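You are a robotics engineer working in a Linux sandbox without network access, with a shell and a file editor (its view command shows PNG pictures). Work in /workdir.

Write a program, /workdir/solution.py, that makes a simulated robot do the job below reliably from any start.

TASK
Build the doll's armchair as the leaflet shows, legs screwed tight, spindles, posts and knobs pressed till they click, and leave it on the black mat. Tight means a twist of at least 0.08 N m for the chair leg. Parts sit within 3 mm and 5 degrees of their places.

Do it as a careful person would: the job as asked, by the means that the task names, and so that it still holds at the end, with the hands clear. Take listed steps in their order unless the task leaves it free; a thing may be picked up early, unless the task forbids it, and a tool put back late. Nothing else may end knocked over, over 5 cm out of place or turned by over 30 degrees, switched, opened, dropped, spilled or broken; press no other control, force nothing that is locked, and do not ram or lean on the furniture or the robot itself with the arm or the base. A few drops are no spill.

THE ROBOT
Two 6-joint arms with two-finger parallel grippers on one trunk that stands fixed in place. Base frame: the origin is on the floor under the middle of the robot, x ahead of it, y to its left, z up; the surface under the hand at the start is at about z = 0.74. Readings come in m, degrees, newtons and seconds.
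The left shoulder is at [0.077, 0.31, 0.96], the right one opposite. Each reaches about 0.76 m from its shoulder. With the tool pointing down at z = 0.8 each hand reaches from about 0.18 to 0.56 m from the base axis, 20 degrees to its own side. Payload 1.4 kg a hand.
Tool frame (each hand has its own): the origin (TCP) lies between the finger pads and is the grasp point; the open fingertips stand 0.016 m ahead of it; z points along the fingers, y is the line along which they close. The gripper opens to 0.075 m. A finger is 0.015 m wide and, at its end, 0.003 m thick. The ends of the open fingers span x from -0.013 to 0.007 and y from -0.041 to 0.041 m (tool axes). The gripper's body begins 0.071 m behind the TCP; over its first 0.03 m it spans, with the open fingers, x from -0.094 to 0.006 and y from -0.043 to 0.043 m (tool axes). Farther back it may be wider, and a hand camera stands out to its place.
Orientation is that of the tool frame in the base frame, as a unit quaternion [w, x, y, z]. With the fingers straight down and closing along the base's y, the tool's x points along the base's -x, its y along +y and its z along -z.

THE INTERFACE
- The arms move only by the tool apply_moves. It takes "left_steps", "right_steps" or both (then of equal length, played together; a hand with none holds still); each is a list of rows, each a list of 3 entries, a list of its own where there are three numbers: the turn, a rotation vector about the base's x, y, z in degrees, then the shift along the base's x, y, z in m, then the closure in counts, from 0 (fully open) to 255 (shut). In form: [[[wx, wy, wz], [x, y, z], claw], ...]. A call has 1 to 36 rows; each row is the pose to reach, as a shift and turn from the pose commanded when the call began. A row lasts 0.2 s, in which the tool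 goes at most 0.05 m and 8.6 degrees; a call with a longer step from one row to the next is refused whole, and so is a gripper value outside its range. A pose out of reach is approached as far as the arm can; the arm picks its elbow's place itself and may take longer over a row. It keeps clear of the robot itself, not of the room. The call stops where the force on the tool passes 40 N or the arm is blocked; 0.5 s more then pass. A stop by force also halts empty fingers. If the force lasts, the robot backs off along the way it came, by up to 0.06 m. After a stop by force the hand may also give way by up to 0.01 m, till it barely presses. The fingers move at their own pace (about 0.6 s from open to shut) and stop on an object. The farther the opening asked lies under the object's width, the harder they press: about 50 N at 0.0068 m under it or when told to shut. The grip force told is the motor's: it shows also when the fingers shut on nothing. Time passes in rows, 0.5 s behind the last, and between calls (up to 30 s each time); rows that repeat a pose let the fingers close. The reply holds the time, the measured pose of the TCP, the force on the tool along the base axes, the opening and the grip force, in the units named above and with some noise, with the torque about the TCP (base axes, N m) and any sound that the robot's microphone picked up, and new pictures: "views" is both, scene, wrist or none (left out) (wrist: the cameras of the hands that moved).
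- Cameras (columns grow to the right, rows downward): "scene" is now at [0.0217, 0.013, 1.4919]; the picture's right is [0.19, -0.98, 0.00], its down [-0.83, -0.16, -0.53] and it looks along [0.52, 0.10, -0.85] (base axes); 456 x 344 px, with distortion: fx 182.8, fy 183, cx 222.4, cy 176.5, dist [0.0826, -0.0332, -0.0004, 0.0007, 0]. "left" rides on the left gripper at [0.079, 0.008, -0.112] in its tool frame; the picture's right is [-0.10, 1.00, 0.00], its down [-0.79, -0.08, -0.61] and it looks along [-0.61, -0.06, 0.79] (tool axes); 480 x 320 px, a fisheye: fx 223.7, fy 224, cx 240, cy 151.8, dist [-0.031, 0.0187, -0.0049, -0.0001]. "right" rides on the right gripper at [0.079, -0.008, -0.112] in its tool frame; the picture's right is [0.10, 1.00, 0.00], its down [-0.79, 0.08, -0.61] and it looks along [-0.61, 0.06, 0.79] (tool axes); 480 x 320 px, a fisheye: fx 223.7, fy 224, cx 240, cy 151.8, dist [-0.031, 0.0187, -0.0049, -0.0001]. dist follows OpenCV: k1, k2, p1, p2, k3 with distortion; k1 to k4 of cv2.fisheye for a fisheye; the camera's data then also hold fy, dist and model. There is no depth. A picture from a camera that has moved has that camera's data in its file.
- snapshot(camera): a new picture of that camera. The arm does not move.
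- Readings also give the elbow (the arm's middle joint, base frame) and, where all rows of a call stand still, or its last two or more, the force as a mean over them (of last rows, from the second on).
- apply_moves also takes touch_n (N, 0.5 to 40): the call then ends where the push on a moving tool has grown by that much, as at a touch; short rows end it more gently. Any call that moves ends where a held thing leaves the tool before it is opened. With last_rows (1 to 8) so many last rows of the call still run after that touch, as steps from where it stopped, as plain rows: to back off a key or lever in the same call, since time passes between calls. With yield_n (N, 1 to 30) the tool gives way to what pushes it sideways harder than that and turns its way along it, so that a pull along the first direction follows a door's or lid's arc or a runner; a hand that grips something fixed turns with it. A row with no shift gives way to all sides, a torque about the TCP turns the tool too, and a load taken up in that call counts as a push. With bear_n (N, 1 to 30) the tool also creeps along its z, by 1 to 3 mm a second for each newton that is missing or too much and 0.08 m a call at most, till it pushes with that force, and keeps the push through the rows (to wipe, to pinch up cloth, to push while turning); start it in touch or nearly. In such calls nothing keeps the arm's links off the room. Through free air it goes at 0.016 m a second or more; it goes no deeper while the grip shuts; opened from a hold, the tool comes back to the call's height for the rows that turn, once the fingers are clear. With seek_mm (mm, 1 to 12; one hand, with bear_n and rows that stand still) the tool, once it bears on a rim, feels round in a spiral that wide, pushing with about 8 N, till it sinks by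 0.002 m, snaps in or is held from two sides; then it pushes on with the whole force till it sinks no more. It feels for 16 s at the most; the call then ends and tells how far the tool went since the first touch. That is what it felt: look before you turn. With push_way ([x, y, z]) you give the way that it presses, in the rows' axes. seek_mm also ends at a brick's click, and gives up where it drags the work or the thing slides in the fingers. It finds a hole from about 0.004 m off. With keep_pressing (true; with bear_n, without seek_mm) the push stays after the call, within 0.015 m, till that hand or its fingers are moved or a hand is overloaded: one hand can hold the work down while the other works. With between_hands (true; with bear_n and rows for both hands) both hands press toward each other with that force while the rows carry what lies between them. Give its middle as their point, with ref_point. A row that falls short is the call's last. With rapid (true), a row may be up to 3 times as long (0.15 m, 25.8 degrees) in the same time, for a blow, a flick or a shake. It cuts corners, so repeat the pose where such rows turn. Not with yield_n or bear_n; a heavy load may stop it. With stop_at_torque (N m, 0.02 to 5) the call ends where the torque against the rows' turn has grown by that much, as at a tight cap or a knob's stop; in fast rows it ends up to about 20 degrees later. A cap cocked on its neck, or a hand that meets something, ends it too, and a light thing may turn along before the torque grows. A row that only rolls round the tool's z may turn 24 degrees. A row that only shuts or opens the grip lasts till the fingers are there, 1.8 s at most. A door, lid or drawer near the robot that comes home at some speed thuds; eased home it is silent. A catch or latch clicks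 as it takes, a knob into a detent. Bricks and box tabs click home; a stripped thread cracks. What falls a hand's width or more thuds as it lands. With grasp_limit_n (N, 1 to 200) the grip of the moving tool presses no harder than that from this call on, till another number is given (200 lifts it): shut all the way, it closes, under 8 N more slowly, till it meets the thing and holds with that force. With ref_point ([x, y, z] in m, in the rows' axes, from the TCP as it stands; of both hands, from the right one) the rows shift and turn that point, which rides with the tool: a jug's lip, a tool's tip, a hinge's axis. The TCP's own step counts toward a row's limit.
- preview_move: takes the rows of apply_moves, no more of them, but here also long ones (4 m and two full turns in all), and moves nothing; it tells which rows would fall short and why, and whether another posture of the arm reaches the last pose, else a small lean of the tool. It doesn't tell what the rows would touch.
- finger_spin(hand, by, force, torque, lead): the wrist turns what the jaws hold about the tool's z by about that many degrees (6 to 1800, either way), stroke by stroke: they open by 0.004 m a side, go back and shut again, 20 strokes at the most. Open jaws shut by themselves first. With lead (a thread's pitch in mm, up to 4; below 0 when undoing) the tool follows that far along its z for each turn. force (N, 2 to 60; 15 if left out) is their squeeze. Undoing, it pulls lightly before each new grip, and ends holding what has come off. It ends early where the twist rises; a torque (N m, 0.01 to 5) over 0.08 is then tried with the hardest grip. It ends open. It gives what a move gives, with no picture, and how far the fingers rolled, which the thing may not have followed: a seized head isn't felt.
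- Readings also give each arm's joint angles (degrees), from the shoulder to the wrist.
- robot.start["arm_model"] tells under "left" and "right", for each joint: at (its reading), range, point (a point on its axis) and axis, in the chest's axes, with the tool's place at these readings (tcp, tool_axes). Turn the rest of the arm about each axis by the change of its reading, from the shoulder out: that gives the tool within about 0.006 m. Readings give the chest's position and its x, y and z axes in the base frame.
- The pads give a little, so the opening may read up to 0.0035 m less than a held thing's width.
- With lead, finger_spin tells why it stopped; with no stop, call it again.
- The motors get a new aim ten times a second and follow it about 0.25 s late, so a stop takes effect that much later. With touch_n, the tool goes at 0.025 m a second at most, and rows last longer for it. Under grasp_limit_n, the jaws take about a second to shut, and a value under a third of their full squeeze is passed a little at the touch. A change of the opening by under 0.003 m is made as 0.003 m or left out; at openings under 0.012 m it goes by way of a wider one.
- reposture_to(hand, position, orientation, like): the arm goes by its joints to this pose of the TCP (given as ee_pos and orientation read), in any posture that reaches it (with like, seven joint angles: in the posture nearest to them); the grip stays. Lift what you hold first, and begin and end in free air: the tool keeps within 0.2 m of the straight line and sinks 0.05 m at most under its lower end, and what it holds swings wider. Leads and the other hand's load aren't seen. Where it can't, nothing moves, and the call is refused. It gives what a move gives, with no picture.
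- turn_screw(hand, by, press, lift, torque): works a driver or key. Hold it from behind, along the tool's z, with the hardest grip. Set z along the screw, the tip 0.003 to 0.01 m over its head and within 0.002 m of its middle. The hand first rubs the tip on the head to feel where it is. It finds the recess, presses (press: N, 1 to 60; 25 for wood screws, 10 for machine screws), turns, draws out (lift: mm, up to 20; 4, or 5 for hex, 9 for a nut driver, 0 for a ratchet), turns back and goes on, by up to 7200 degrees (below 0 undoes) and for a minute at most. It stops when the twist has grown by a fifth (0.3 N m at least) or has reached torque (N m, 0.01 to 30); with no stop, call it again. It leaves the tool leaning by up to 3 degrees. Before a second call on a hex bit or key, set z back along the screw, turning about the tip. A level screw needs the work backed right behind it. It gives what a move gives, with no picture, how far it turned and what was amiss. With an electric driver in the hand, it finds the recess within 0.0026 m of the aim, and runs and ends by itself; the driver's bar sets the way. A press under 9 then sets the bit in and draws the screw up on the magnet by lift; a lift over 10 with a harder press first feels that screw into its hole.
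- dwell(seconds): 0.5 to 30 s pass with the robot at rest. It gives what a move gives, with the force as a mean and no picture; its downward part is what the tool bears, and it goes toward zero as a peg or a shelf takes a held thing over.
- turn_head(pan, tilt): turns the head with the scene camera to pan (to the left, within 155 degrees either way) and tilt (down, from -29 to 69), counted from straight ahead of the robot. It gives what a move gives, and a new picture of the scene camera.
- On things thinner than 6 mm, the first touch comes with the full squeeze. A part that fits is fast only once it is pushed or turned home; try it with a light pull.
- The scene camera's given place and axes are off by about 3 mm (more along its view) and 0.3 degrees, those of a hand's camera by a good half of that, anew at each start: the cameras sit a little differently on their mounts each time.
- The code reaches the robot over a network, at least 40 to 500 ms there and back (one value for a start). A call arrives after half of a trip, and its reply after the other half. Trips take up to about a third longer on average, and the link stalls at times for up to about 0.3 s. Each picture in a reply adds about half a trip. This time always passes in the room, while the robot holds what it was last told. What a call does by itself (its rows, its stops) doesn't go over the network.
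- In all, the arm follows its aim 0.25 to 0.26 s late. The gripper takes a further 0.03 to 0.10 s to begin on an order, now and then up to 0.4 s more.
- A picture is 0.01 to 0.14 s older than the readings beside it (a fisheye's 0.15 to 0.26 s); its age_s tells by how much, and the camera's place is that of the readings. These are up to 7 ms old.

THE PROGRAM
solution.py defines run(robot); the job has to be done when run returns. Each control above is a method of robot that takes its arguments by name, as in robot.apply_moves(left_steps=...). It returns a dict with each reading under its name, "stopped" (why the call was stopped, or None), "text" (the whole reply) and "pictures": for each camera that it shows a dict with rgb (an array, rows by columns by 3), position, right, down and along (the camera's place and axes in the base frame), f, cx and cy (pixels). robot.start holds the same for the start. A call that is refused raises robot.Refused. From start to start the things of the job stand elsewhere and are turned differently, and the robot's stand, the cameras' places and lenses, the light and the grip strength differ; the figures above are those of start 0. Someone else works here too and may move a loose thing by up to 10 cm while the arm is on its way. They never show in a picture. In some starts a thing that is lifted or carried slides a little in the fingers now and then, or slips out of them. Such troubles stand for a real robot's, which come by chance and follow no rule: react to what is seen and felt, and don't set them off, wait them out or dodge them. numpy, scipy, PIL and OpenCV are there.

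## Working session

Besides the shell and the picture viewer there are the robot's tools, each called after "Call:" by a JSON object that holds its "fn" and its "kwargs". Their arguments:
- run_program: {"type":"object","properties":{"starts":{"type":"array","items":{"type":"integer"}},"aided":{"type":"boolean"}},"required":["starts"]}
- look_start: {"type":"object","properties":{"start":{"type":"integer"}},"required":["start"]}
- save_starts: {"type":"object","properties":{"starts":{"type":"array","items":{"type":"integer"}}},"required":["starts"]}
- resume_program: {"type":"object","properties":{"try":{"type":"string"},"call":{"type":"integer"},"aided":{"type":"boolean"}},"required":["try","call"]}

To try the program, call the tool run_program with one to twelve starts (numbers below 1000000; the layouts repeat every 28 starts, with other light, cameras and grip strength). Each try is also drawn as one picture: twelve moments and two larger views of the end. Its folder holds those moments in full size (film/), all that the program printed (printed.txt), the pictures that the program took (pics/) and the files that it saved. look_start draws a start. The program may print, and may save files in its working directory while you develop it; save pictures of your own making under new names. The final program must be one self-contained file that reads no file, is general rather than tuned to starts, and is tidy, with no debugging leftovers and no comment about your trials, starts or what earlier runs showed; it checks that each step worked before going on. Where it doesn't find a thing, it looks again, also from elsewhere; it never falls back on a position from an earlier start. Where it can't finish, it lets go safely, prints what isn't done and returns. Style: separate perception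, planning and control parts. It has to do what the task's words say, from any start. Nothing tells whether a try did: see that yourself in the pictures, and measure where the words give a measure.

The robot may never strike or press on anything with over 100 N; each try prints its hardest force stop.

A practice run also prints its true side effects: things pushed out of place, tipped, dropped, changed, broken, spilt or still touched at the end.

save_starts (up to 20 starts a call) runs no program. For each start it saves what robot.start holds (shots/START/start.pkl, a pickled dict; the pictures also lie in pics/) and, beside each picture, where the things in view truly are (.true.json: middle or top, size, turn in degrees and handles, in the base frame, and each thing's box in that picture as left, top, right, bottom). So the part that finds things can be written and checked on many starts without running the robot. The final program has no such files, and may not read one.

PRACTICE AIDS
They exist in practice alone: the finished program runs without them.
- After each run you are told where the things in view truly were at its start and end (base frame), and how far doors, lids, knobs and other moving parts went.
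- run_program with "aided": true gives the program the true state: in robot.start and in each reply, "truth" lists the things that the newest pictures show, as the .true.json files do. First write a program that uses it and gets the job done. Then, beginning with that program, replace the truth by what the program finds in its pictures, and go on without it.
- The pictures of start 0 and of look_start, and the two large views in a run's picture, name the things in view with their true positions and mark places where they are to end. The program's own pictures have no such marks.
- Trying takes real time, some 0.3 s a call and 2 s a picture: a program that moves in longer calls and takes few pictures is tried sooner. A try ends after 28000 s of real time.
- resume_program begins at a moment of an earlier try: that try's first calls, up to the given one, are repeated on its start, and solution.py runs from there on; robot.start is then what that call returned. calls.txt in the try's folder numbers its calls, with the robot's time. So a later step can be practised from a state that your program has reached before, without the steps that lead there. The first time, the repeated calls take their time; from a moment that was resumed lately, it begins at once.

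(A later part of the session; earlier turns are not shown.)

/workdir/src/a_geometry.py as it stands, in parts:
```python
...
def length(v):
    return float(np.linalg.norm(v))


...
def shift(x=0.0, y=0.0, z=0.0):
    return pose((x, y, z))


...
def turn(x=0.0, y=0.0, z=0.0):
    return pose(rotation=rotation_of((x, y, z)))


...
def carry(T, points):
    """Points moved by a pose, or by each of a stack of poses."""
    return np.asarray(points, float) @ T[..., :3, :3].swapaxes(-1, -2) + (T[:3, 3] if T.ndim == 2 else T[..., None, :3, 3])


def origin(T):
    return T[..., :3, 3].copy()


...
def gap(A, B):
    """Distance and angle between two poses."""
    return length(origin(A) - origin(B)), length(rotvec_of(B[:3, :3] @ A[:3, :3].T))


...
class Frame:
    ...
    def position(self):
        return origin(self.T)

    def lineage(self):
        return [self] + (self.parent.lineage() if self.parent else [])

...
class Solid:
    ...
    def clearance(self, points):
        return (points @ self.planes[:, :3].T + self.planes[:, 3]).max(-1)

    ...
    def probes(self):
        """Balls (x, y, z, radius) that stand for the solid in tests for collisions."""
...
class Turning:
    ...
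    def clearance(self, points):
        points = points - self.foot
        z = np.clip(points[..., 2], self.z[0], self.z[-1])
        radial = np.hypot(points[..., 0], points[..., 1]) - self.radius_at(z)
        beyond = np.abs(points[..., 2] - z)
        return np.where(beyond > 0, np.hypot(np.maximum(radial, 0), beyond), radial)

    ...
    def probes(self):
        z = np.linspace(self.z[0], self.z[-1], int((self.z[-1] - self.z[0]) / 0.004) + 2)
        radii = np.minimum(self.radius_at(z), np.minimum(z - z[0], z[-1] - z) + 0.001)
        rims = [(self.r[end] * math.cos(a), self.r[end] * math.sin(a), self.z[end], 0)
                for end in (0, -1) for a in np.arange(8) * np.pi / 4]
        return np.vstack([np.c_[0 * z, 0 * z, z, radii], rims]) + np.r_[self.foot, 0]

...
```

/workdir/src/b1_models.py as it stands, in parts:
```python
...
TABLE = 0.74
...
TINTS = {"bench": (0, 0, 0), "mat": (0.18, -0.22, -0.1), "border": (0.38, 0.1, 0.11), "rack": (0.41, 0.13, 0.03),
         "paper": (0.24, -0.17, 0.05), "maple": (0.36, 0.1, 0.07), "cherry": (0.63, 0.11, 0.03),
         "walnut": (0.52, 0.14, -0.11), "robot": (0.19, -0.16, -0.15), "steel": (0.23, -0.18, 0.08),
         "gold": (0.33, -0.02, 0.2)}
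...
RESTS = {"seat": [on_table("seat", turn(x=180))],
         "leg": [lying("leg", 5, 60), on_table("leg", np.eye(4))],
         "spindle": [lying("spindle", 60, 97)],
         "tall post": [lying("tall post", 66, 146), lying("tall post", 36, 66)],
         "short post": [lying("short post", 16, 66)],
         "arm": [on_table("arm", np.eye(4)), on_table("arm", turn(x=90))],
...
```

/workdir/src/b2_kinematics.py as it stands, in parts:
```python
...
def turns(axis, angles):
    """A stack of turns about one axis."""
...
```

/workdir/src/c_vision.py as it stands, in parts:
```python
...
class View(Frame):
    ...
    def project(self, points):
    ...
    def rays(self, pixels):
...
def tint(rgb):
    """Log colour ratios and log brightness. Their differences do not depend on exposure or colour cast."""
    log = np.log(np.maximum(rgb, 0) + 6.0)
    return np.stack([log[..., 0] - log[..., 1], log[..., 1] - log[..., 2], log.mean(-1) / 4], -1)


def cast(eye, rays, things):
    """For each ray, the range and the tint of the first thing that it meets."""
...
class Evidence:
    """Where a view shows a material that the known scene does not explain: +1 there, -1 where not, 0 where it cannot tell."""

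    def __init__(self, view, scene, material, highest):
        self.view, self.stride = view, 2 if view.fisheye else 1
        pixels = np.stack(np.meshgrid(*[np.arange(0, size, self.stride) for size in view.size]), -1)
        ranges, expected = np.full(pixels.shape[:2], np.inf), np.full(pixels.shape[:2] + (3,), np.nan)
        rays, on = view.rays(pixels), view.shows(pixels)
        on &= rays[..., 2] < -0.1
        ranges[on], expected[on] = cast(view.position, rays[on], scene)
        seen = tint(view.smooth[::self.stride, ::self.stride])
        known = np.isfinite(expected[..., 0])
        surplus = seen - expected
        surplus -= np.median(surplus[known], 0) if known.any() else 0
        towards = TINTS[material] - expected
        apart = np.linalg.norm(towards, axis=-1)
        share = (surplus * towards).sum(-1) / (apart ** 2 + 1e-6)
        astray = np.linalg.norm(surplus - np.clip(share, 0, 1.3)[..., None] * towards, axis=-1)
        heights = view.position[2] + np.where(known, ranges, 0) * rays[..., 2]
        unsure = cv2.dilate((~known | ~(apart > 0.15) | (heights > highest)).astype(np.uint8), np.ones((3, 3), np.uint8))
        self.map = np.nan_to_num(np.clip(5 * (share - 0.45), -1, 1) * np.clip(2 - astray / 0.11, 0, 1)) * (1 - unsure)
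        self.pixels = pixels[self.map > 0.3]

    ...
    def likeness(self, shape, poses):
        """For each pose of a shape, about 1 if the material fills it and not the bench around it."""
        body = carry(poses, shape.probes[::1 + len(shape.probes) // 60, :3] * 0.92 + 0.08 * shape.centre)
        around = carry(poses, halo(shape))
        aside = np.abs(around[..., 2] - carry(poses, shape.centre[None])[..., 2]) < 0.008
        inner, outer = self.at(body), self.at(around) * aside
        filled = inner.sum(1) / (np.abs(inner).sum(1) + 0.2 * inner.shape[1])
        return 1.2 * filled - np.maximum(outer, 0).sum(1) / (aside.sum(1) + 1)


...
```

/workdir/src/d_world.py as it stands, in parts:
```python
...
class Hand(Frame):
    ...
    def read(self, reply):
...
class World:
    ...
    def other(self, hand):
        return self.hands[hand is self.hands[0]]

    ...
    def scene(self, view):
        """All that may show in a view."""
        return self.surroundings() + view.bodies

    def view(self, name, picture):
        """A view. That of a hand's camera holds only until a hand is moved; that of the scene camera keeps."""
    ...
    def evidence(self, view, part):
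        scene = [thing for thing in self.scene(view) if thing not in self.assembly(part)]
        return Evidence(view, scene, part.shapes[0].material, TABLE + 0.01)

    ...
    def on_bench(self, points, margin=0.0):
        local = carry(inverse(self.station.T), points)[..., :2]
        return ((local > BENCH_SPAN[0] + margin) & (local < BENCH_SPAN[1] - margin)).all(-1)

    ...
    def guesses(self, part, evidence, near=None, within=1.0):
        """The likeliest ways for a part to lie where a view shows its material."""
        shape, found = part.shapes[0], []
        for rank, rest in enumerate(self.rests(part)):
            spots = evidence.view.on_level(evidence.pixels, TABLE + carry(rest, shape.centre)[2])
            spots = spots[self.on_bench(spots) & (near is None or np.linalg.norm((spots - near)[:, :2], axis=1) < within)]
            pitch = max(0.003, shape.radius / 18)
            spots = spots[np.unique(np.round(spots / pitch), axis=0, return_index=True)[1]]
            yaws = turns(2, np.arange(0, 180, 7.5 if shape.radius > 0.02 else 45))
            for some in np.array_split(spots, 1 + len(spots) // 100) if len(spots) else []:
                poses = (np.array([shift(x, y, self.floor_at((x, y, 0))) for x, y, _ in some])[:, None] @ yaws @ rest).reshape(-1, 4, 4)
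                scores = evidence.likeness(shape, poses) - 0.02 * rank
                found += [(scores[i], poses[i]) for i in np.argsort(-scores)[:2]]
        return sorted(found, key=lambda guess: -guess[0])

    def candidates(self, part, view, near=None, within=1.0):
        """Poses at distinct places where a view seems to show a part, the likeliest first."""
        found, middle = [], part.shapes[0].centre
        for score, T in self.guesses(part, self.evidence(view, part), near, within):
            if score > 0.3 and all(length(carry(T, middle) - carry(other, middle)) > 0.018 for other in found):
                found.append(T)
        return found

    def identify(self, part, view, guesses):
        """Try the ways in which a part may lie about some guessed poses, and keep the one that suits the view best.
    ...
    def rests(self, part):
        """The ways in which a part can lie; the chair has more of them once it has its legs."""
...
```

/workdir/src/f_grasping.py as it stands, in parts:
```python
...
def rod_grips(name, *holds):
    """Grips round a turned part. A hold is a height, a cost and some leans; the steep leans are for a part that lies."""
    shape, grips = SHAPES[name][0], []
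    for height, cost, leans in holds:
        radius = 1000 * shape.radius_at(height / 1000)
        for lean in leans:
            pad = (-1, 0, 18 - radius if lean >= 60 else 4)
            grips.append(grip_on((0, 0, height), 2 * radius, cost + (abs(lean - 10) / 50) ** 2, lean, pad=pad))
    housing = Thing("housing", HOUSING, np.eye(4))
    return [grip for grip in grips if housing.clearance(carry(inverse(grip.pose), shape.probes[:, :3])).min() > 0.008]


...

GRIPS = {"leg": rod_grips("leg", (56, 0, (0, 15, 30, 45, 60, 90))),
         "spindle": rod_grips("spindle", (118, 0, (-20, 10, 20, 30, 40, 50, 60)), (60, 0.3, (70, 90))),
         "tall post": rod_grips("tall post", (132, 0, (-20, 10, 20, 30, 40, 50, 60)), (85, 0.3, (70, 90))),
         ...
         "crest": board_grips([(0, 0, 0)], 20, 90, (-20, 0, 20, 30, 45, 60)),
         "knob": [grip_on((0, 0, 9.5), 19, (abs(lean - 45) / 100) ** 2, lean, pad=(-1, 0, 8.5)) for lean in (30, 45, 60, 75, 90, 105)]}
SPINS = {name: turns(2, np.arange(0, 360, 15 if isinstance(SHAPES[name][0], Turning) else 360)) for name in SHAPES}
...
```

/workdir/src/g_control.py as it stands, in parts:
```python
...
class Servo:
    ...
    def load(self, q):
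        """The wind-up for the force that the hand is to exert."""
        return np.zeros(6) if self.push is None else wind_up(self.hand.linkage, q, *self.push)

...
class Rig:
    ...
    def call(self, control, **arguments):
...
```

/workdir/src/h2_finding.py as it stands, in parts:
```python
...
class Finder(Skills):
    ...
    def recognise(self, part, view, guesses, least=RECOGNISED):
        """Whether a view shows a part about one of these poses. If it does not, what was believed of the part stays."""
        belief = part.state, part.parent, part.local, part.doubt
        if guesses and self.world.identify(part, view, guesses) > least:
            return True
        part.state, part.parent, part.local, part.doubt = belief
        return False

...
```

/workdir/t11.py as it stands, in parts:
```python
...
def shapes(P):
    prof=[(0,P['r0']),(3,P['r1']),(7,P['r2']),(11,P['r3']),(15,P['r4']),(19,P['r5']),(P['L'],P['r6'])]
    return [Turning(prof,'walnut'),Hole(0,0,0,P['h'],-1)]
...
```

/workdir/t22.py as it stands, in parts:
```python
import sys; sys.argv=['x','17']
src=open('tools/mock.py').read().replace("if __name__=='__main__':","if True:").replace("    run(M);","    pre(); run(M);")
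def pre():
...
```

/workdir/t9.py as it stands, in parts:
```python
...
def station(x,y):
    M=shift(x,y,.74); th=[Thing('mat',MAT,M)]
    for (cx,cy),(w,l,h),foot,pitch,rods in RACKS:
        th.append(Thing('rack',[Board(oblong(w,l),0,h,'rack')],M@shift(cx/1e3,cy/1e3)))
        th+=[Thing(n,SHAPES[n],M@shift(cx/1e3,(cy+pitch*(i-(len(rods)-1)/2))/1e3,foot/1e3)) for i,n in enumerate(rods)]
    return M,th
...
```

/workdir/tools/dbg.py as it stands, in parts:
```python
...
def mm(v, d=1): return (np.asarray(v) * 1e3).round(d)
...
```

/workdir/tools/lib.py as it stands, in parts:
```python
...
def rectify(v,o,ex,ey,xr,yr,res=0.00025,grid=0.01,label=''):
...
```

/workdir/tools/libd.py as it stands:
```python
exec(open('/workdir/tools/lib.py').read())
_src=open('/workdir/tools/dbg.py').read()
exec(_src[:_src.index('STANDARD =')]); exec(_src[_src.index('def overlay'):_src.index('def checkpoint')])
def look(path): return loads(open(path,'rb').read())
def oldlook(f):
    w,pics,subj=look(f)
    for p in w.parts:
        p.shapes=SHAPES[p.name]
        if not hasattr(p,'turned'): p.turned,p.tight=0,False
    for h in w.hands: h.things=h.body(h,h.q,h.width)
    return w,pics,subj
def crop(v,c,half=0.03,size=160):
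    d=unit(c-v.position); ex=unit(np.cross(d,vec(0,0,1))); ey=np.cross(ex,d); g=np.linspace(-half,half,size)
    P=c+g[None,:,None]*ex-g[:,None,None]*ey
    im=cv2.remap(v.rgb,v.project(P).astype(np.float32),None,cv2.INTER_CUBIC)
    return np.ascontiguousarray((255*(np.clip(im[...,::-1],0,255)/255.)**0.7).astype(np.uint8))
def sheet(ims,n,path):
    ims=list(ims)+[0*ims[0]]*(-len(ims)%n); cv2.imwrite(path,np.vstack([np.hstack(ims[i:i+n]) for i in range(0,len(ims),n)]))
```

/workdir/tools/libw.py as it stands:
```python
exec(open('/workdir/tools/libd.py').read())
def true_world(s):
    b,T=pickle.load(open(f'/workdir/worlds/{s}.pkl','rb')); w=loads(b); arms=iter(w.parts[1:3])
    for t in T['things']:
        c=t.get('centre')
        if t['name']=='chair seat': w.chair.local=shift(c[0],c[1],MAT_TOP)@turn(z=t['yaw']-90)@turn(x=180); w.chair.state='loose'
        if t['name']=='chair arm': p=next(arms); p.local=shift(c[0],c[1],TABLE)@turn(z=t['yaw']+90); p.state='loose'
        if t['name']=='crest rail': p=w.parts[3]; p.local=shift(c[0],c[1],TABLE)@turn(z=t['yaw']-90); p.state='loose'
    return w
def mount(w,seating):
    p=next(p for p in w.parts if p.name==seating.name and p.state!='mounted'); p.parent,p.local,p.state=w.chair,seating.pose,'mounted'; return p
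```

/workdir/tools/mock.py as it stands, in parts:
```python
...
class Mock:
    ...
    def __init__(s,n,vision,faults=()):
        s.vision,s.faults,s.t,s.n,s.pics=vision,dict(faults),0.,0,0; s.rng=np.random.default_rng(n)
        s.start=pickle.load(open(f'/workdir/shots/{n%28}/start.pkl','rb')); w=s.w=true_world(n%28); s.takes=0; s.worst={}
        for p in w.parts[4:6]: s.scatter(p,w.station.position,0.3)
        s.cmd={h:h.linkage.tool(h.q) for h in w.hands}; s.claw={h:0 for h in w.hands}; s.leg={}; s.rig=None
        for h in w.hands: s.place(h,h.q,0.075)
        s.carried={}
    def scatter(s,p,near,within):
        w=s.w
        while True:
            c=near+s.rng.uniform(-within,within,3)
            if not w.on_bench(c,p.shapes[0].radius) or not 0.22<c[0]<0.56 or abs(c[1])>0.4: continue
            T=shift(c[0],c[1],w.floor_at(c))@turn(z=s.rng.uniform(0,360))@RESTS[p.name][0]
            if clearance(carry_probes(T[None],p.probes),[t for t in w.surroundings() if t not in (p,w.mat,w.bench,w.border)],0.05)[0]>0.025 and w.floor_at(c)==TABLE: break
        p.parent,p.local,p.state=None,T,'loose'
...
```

View /workdir/view/a.png

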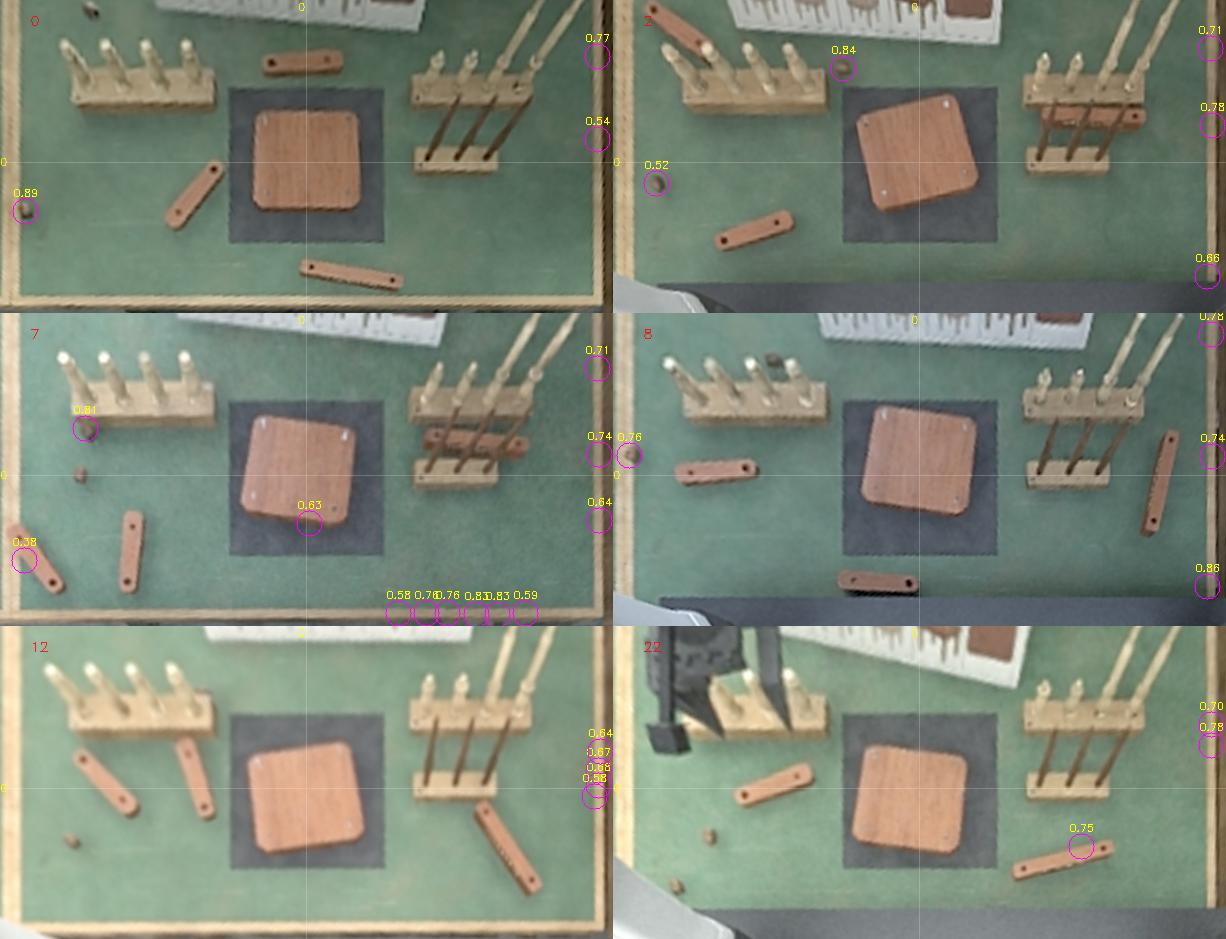

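```bash
cd /workdir && cat > t26.py <<'EOF'
exec(open('tools/libw.py').read())
ims=[]
for s in map(int,sys.argv[1:]):
    w=true_world(s); st=pickle.load(open(f'shots/{s}/start.pkl','rb')); v=w.view('scene',st['pictures']['scene']); p=w.parts[4]
    res=0.0016; o=w.station.position
    pixels=np.stack(np.meshgrid(*[np.arange(0,n) for n in v.size]),-1); rays=v.rays(pixels)
    rg,ex=cast(v.position,rays.reshape(-1,3),w.scene(v)); ex=ex.reshape(rays.shape); seen=tint(v.smooth); known=np.isfinite(ex[...,0])
    su=seen-ex; su-=np.median(su[known],0); v.rgb=np.nan_to_num(np.clip(128+400*su,0,255)).astype(np.float32)
    im=rectify(v,o+(0,0,0.008),(0,-1,0),(1,0,0),(-.49,.49),(-.24,.26),res,1.0,str(s)); ims.append(im)
    for u in {12:[(72,842-626)],22:[(710-613,836-626),(676-613,886-626)],7:[(80,475-313),(85,428-313),(597,368-313),(476,614-313)],0:[(92,11),(25,211),(597,56)],8:[(773-613,360-313),(630-613,455-313)]}.get(s,[]):
        c=o+(.26-u[1]*res,.49-u[0]*res,0.008); x,y=np.round(v.project(c)).astype(int); blk=su[y-1:y+2,x-1:x+2].reshape(-1,3); print(s,u,blk[np.nan_to_num(np.linalg.norm(blk,axis=1)).argmax()].round(2))
sheet(ims,2,'view/a.png')
EOF
python3 t26.py 0 2 7 8 12 22
```

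```text
0 (92, 11) [ 0.26  0.06 -0.21]
0 (25, 211) [ 0.47  0.21 -0.1 ]
0 (597, 56) [ 0.05  0.05 -0.23]
7 (80, 162) [ 0.42  0.03 -0.13]
7 (85, 115) [ 0.42  0.06 -0.1 ]
7 (597, 55) [ 0.29  0.11 -0.1 ]
7 (476, 301) [ 0.04 -0.   -0.2 ]
8 (160, 47) [ 0.33  0.07 -0.17]
8 (17, 142) [ 0.41  0.09 -0.09]
12 (72, 216) [ 0.36  0.06 -0.08]
22 (97, 210) [ 0.4   0.05 -0.11]
22 (63, 260) [0.19 0.22 0.07]
```

View /workdir/view/a.png

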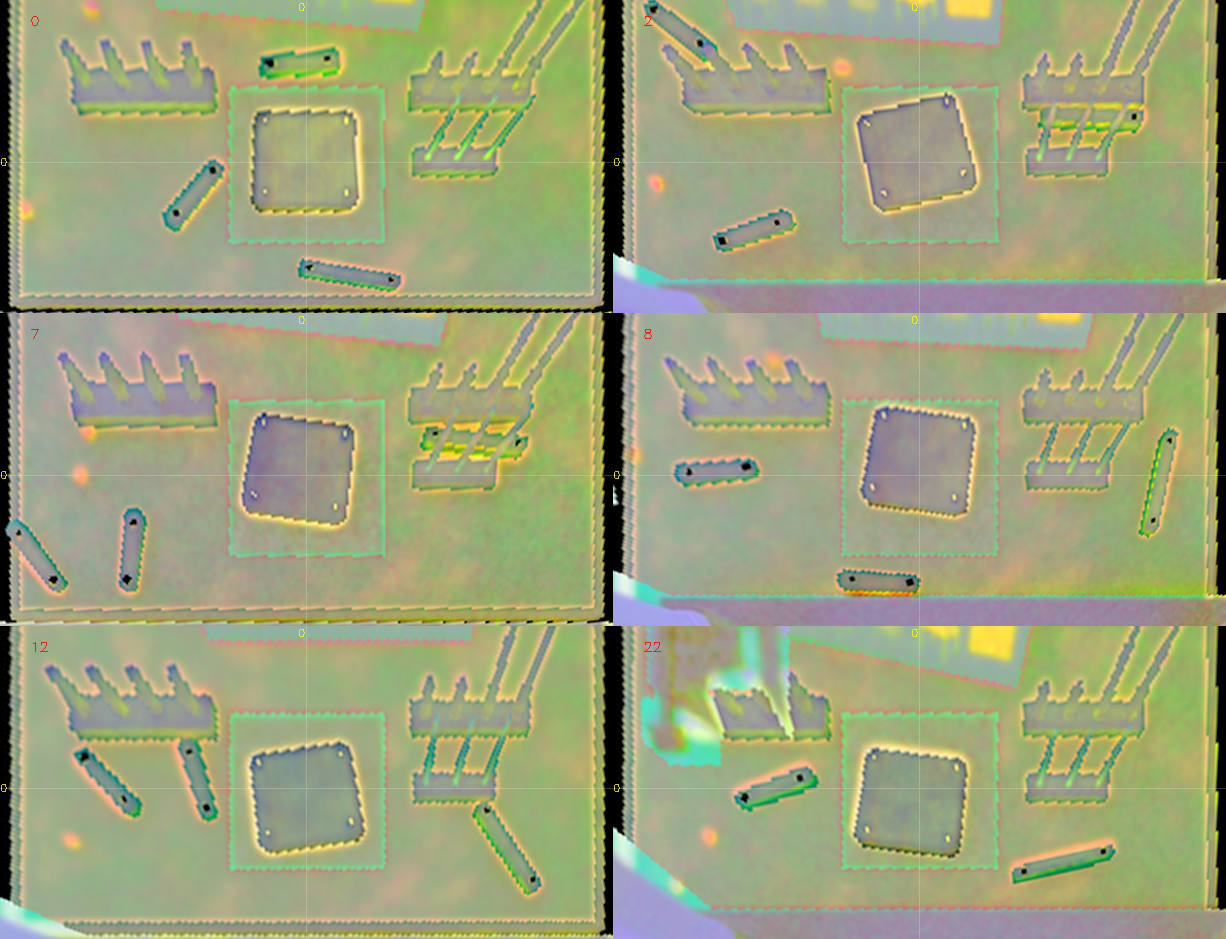

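```bash
cd /workdir && python3 - <<'EOF'
def sub(path, a, b):
    s=open(path).read(); assert s.count(a)==1, (path,a,s.count(a)); open(path,'w').write(s.replace(a,b))
c='src/c_vision.py'
sub(c,'''    """Where a view shows a material that the known scene does not explain: +1 there, -1 where not, 0 where it cannot tell."""

    def __init__(self, view, scene, material, highest):
''','''    """Where a view shows a shape's material, unexplained by the known scene: +1 there, -1 where not, 0 where it cannot tell."""

    def __init__(self, view, scene, shape, highest):
''')
sub(c,'''        surplus = seen - expected
        surplus -= np.median(surplus[known], 0) if known.any() else 0
        towards = TINTS[material] - expected
''','''        blurred = cv2.GaussianBlur(np.dstack([np.nan_to_num(expected), known]), (0, 0), 1.1 / self.stride)
        expected = blurred[..., :3] / (blurred[..., 3:] + 1e-9)
        surplus = seen - expected
        surplus -= np.median(surplus[known], 0) if known.any() else 0
        pixels_across = np.median(np.ptp(shape.probes[:, :3], axis=0)) * view.focal[0] / ranges
        towards = (TINTS[shape.material] - expected) * np.clip(pixels_across / 6.5, 0.55, 1)[..., None]
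''')
sub(c,'~(apart > 0.15)','~(apart > 0.11)')
sub('src/d_world.py','Evidence(view, scene, part.shapes[0].material, TABLE + 0.01)','Evidence(view, scene, part.shapes[0], TABLE + 0.01)')
EOF
python3 t25.py 0 2 7 8 12 22 21 25
```

```text
(no output)
```

View /workdir/view/a.png

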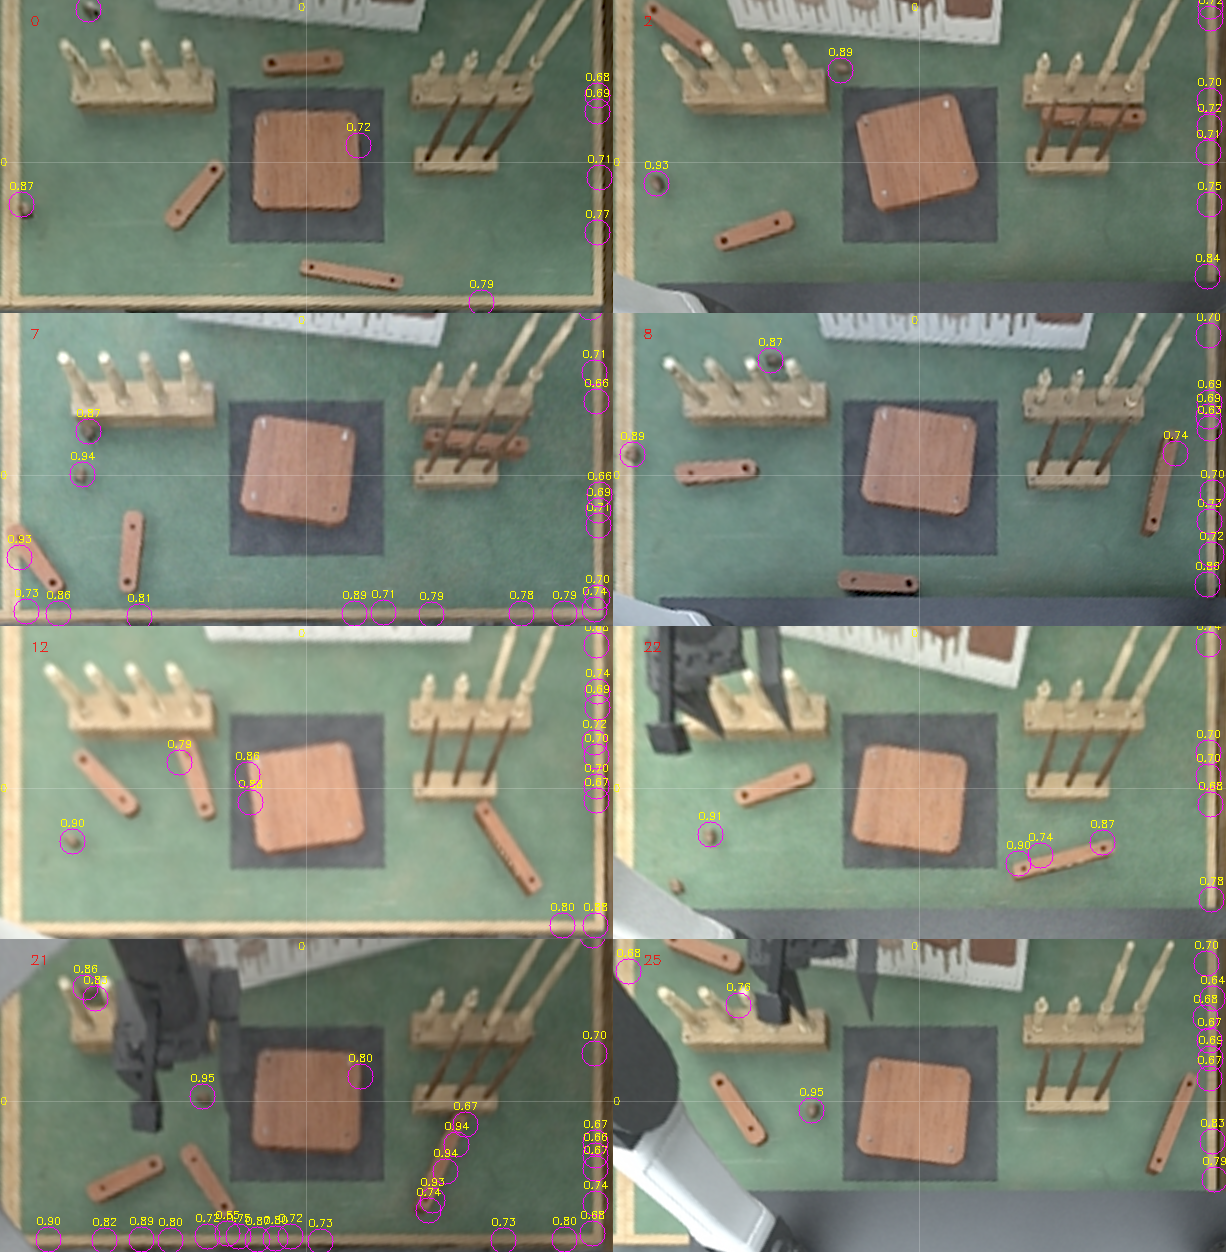

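```bash
cd /workdir && python3 - <<'EOF'
def sub(path, a, b):
    s=open(path).read(); assert s.count(a)==1, (path,a,s.count(a)); open(path,'w').write(s.replace(a,b))
c='src/c_vision.py'
s=open(c).read(); a=s.index('        blurred = cv2.Gaus'); b=s.index('        self.pixels = pixels[self.map')
s=s[:a]+'''        seen -= np.median((seen - expected)[known], 0) if known.any() else 0
        expected, near = np.nan_to_num(expected), np.ones((3, 3), np.uint8)
        expected = np.clip(seen, cv2.erode(expected, near), cv2.dilate(expected, near))
        pixels_across = np.median(np.ptp(shape.probes[:, :3], axis=0)) * view.focal[0] / ranges
        towards = (TINTS[shape.material] - expected) * np.clip(pixels_across / 6.5, 0.55, 1)[..., None]
        apart = np.linalg.norm(towards, axis=-1)
        share = ((seen - expected) * towards).sum(-1) / (apart ** 2 + 1e-6)
        astray = np.linalg.norm(seen - expected - np.clip(share, 0, 1.5)[..., None] * towards, axis=-1)
        heights = view.position[2] + np.where(known, ranges, 0) * rays[..., 2]
        unsure = (cv2.dilate(1 - known.astype(np.uint8), near, iterations=2) > 0) | (apart < 0.11) | (heights > highest)
        self.map = np.clip(5 * (share - 0.45), -1, 1) * np.clip(2 - astray / 0.11, 0, 1) * ~unsure
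'''+s[b:]
open(c,'w').write(s)
sub(c,'''        return 1.2 * filled - np''','''        return 1.3 * filled - np''')
sub(c,'0.2 * inner.shape[1])','0.3 * inner.shape[1])')
EOF
python3 t25.py 0 2 7 8 12 22 21 25
```

```text
(no output)
```

View /workdir/view/a.png

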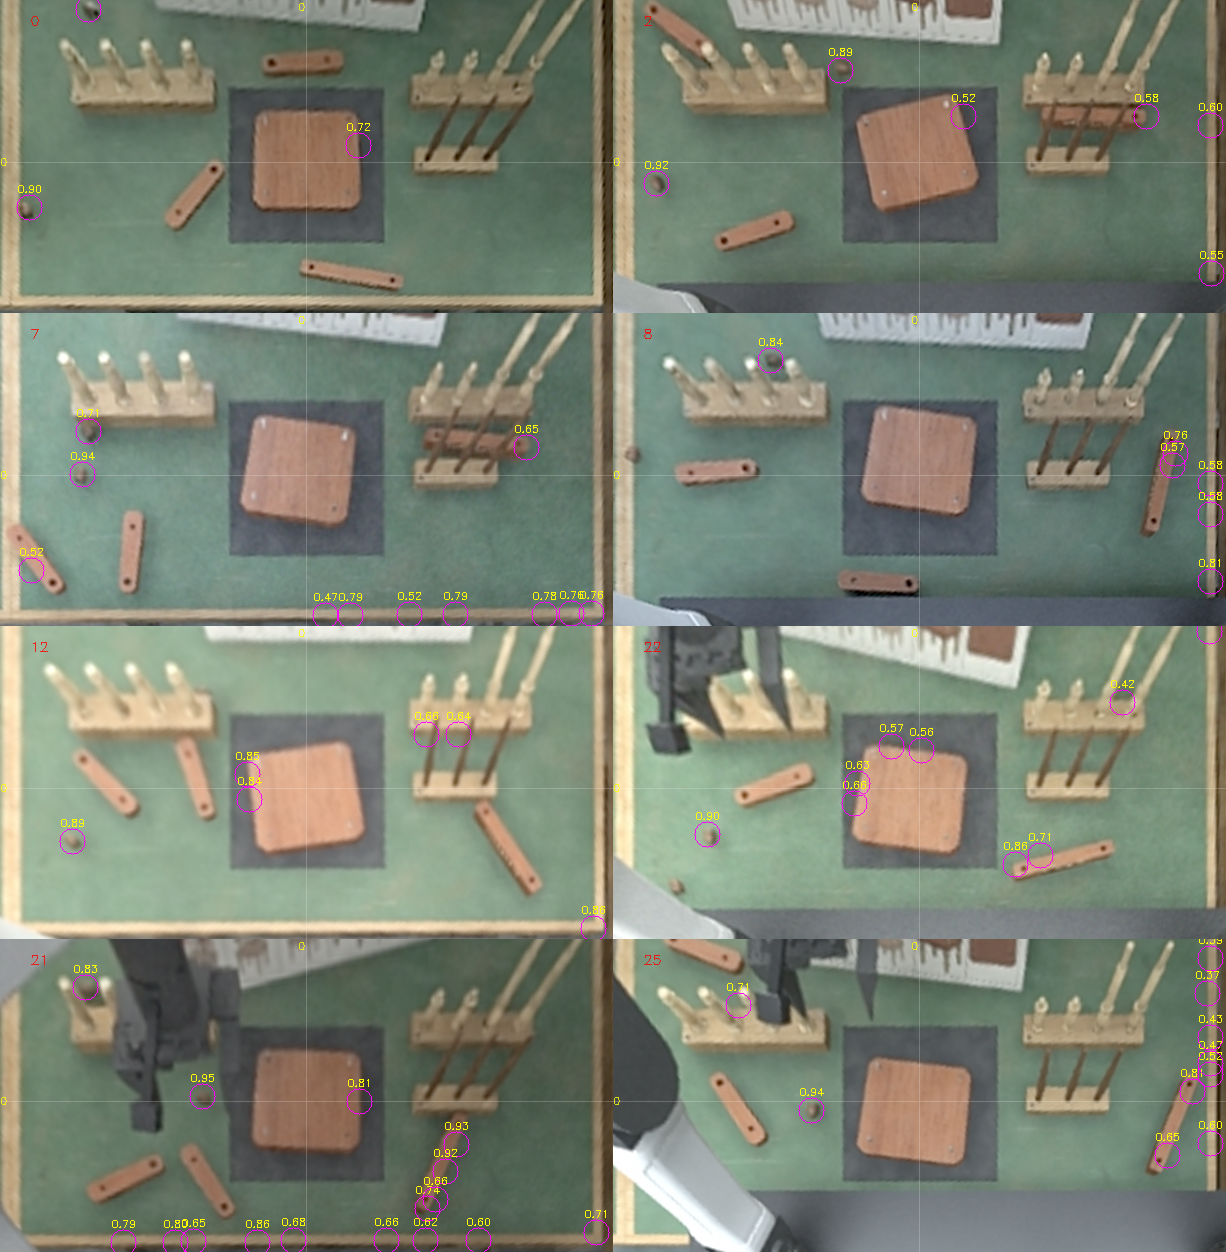

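```bash
cd /workdir && python3 - <<'EOF'
def sub(path, a, b):
    s=open(path).read(); assert s.count(a)==1, (path,a,s.count(a)); open(path,'w').write(s.replace(a,b))
w='src/d_world.py'
sub(w,'''        shape, found = part.shapes[0], []
        for rank, rest in enumerate(self.rests(part)):
''','''        shape, found = part.shapes[0], []
        others = self.racks + [other for other in self.parts if other.state != "unseen" and part not in other.lineage()]
        for rank, rest in enumerate(self.rests(part)):
''')
sub(w,'''            yaws = turns(2, np.arange(0, 180''','''            spots = spots[np.min([other.clearance(spots) for other in others], axis=0) > 0.005]
            yaws = turns(2, np.arange(0, 180''')
sub(w,'''                scores = evidence.likeness(shape, poses) - 0.02 * rank
''','''                scores = evidence.likeness(shape, poses) - 0.02 * rank - 0.3 * ~self.on_bench(origin(poses), 0.025)
''')
EOF
cat > t24.py <<'EOF'
exec(open('tools/libw.py').read())
out={}
for s in range(28):
    w=true_world(s); st=pickle.load(open(f'shots/{s}/start.pkl','rb')); v=w.view('scene',st['pictures']['scene']); 
    true={p:(p.middle,p.T) for p in w.parts[:4] if p.state=='loose'}; line=f'{s} '
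    for p in w.parts[:4]: p.state='unseen'
    t=time.time()
    for p in [w.parts[i] for i in (0,3,1,2)]:
        c=w.candidates(p,v); d=[min([length(carry(T,p.shapes[0].centre)-m) for q,(m,_) in true.items() if q.name==p.name] or [9]) for T in c]
        r=next((i for i,x in enumerate(d) if x<0.025),None); line+=f'{p.name}:{r}/{len(c)} '
        if r is not None:
            q=min([q for q in true if q.name==p.name],key=lambda q:length(carry(c[r],p.shapes[0].centre)-true[q][0])); p.local=true[q][1]; p.state='loose'
            if p is w.chair: sh=w.identify(p,v,c[:1]); line+='(%.2f %.0f) '%(sh,gap(p.T,true[q][1])[1])
    p=w.parts[4]; c=w.candidates(p,v); out[s]=[carry(T,p.shapes[0].centre) for T in c]
    print(line,'t%.0f'%(time.time()-t),len(c),[tuple(mm(x-w.station.position,0)[:2].astype(int).tolist()) for x in out[s][:3]])
pickle.dump(out,open('worlds/knobs.pkl','wb'))
EOF
python3 t24.py
```

```text
0 seat:0/5 (0.87 180) crest:0/5 arm:0/2 arm:0/1  t3 2 [(-72, 443), (245, 349)]
1 seat:0/5 (0.91 0) crest:1/6 arm:0/3 arm:0/1  t4 6 [(24, 388), (159, 351), (445, -323)]
2 seat:0/5 (0.76 1) crest:6/7 arm:0/4 arm:0/2  t4 4 [(-34, 421), (147, 126), (74, -363)]
3 seat:0/4 (0.76 1) crest:0/9 arm:0/4 arm:0/3  t4 8 [(-137, -37), (32, 167), (445, 150)]
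4 seat:0/5 (0.72 0) crest:0/7 arm:0/4 arm:0/3  t4 8 [(-160, 193), (165, 122), (36, 89)]
5 seat:0/4 (0.76 0) crest:0/5 arm:0/3 arm:0/1  t4 5 [(14, 262), (-111, 396), (179, 70)]
6 seat:0/6 (0.77 0) crest:0/7 arm:0/4 arm:0/2  t4 7 [(-60, 233), (-121, 258), (20, 408)]
7 seat:0/5 (0.74 0) crest:None/6 arm:0/7 arm:0/4  t4 13 [(2, 358), (71, -251), (65, -298)]
8 seat:0/5 (0.85 179) crest:0/5 arm:0/2 arm:0/1  t4 5 [(185, 238), (-3, 91), (34, -409)]
9 seat:0/6 (0.86 0) crest:0/6 arm:0/2 arm:0/1  t4 10 [(-131, 216), (-198, 12), (-35, 95)]
10 seat:0/5 (0.72 0) crest:0/4 arm:0/5 arm:0/1  t4 5 [(133, 428), (-128, -266), (-134, -133)]
11 seat:0/5 (0.81 1) crest:0/2 arm:0/1 arm:None/0  t4 9 [(-84, 218), (-46, 399), (-115, 336)]
12 seat:0/4 (0.78 0) crest:1/8 arm:0/6 arm:0/2  t4 4 [(-85, 374), (-7, -87), (-26, -89)]
13 seat:0/6 (0.78 179) crest:0/6 arm:0/3 arm:0/1  t4 6 [(-41, 337), (-107, 334), (-116, -43)]
14 seat:0/5 (0.65 1) crest:0/7 arm:0/6 arm:0/3  t5 6 [(-5, 161), (34, 204), (-224, -458)]
15 seat:0/5 (0.71 0) crest:0/6 arm:0/4 arm:0/3  t4 5 [(-144, 160), (48, 360), (-224, -448)]
16 seat:0/5 (0.78 1) crest:0/5 arm:0/4 arm:0/3  t4 4 [(-173, 393), (209, 406), (-66, -407)]
17 seat:0/6 (0.75 1) crest:0/7 arm:0/2 arm:0/2  t4 12 [(-28, 267), (-67, 169), (-196, 141)]
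18 seat:0/5 (0.71 179) crest:0/5 arm:0/5 arm:0/3  t4 6 [(-183, 46), (-177, 371), (-20, -95)]
19 seat:0/6 (0.82 179) crest:2/10 arm:0/3 arm:0/2  t4 6 [(55, 257), (238, -380), (336, -444)]
20 seat:0/5 (0.74 179) crest:0/7 arm:0/5 arm:0/3  t4 5 [(-95, 407), (-147, -431), (72, 293)]
21 seat:0/5 (0.83 1) crest:0/8 arm:0/4 arm:0/3  t4 16 [(7, 166), (-69, -240), (-112, -223)]
22 seat:0/4 (0.90 1) crest:0/3 arm:0/1 arm:None/0  t3 8 [(-74, 339), (-121, -155), (-108, -194)]
23 seat:0/6 (0.81 1) crest:0/5 arm:0/4 arm:0/1  t4 8 [(169, 55), (-37, -259), (-71, -333)]
24 seat:0/3 (0.74 0) crest:0/7 arm:0/4 arm:0/2  t4 5 [(28, 119), (-53, 247), (157, 205)]
25 seat:0/7 (0.81 0) crest:0/7 arm:0/3 arm:0/3  t4 7 [(-15, 172), (16, -437), (154, 289)]
26 seat:0/4 (0.74 180) crest:0/5 arm:0/3 arm:0/1  t4 6 [(21, 145), (-167, -257), (-42, -209)]
27 seat:0/4 (0.83 0) crest:5/9 arm:0/3 arm:0/3  t4 10 [(-182, 226), (-160, 303), (62, -176)]
```

```bash
cd /workdir && python3 - <<'EOF'
def sub(path, a, b):
    s=open(path).read(); assert s.count(a)==1, (path,a,s.count(a)); open(path,'w').write(s.replace(a,b))
f='src/f_grasping.py'
sub(f,'18 - radius if lean >= 60 else 4','18 - radius if abs(lean) >= 60 else 4')
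s=open(f).read().replace('(70, 90))','(70, 90, -90))').replace('(0, 15, 30, 45, 60, 90)','(0, 15, 30, 45, 60, 90, -90)'); open(f,'w').write(s)
sub(f,'''(abs(lean - 45) / 100) ** 2, lean, pad=(-1, 0, 8.5)) for lean in (30, 45, 60, 75, 90, 105)]}''','''((abs(lean) - 45) / 100) ** 2, lean, pad=(-1, 0, 8.5))
                  for lean in (30, 45, 60, 75, 90, 105, 120, -60, -75, -90, -105)]}''')
sub('src/h2_finding.py','''        """Whether a view shows a part about one of these poses. If it does not, what was believed of the part stays."""
        belief = part.state, part.parent, part.local, part.doubt
        if guesses and self.world.identify(part, view, guesses) > least:
''','''        """Whether a view shows a part, and no other of the same wood, about one of these poses. If not, the old belief stays."""
        belief = part.state, part.parent, part.local, part.doubt
        alike = {other.name: other for other in self.world.parts
                 if other.state == "unseen" and other.name != part.name and other.shapes[0].material == part.shapes[0].material}
        for other in alike.values() if guesses and part is not self.chair else []:
            part.state = "unseen"
            rivals = self.world.candidates(other, view, carry(guesses[0], part.shapes[0].centre), 0.03)[:1]
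            least = max(least, self.world.identify(other, view, rivals) if rivals else 0)
            other.state = "unseen"
        if guesses and self.world.identify(part, view, guesses) > least:
''')
m='tools/mock.py'
sub(m,"        for p in w.parts[4:6]: s.scatter(p,w.station.position,0.3)\n","""        spots=[c for c in pickle.load(open('/workdir/worlds/knobs.pkl','rb'))[n%28][:2] if c[1]-w.station.position[1]>0.11 or c[0]-w.station.position[0]<-0.13]
        for p in w.parts[4:6]:
            if spots: c=spots.pop(0); p.local=shift(c[0],c[1],TABLE)@turn(z=s.rng.uniform(0,360))@RESTS['knob'][0]; p.state='loose'
            else: s.scatter(p,w.station.position+(0,.25,0),0.22)
""")
EOF
cat > tools/mockall.sh <<'EOF'
#!/bin/bash
# mockall.sh "starts" extra args
cd /workdir; export OMP_NUM_THREADS=1 OPENBLAS_NUM_THREADS=1; S=$1; shift
echo $S | tr ' ' '\n' | xargs -P2 -I{} sh -c "timeout 1500 python3 tools/mock.py {} trace dump $* > /tmp/m{}.txt 2>&1"
for s in $S; do grep -v "^   [a-z]" /tmp/m$s.txt | sed 's/ at call.*//; s/ -[0-9.]*$//' | grep -v "^The chair is built" | cut -c1-150 | uniq -c | tail -8; done
EOF
chmod +x tools/mockall.sh; tools/mockall.sh "3 17 0 2 7 8 11 25"
```

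```text
Still running in the background as job /tmp/bash_jobs.1000/920509fc467e (pid 3880).
```

```bash
cat /tmp/bash_jobs.1000/920509fc467e/stdout
```

```text
      1 MOCK: touch left finger - leg
      6 Trouble: no way to take hold of the knob
      1 Giving up: no way to take hold of the knob
      1 Not done: 2 x knob
      1 start 3: robot 1533s calls 690 pics 197 cpu 129 takes 19 true mounted 14 yaw
      1 start 17: robot 1752s calls 747 pics 223 cpu 73 takes 20 true mounted 16 yaw 60
      1 MOCK: touch left finger - leg
      6 Trouble: no way to take hold of the arm
      1 Giving up: no way to take hold of the arm
      1 Not done: 2 x arm, 1 x crest, 2 x knob
      1 start 0: robot 1277s calls 562 pics 171 cpu 74 takes 13 true mounted 11 yaw
      6 Trouble: no way to turn the chair over
      1 Giving up: no way to turn the chair over
      1 Not done: 3 x spindle, 2 x tall post, 2 x short post, 2 x arm, 1 x crest, 2 x knob, standing the chair on the mat
      1 start 2: robot 796s calls 331 pics 102 cpu 384 takes 4 true mounted 4 yaw
      1 MOCK: touch left finger - leg
      1 start 7: robot 1703s calls 742 pics 223 cpu 161 takes 21 true mounted 16 yaw
      1 MOCK: touch right finger - leg
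      1 start 8: robot 1632s calls 722 pics 217 cpu 204 takes 20 true mounted 16 yaw
      1 MOCK: touch right camera - leg
      1 MOCK: touch right finger - leg
      1 MOCK: touch right camera - leg
      1 start 11: robot 1654s calls 726 pics 211 cpu 137 takes 21 true mounted 16 yaw
      1 MOCK: touch right finger - leg
      1 start 25: robot 1640s calls 706 pics 208 cpu 162 takes 20 true mounted 16 yaw 0
```

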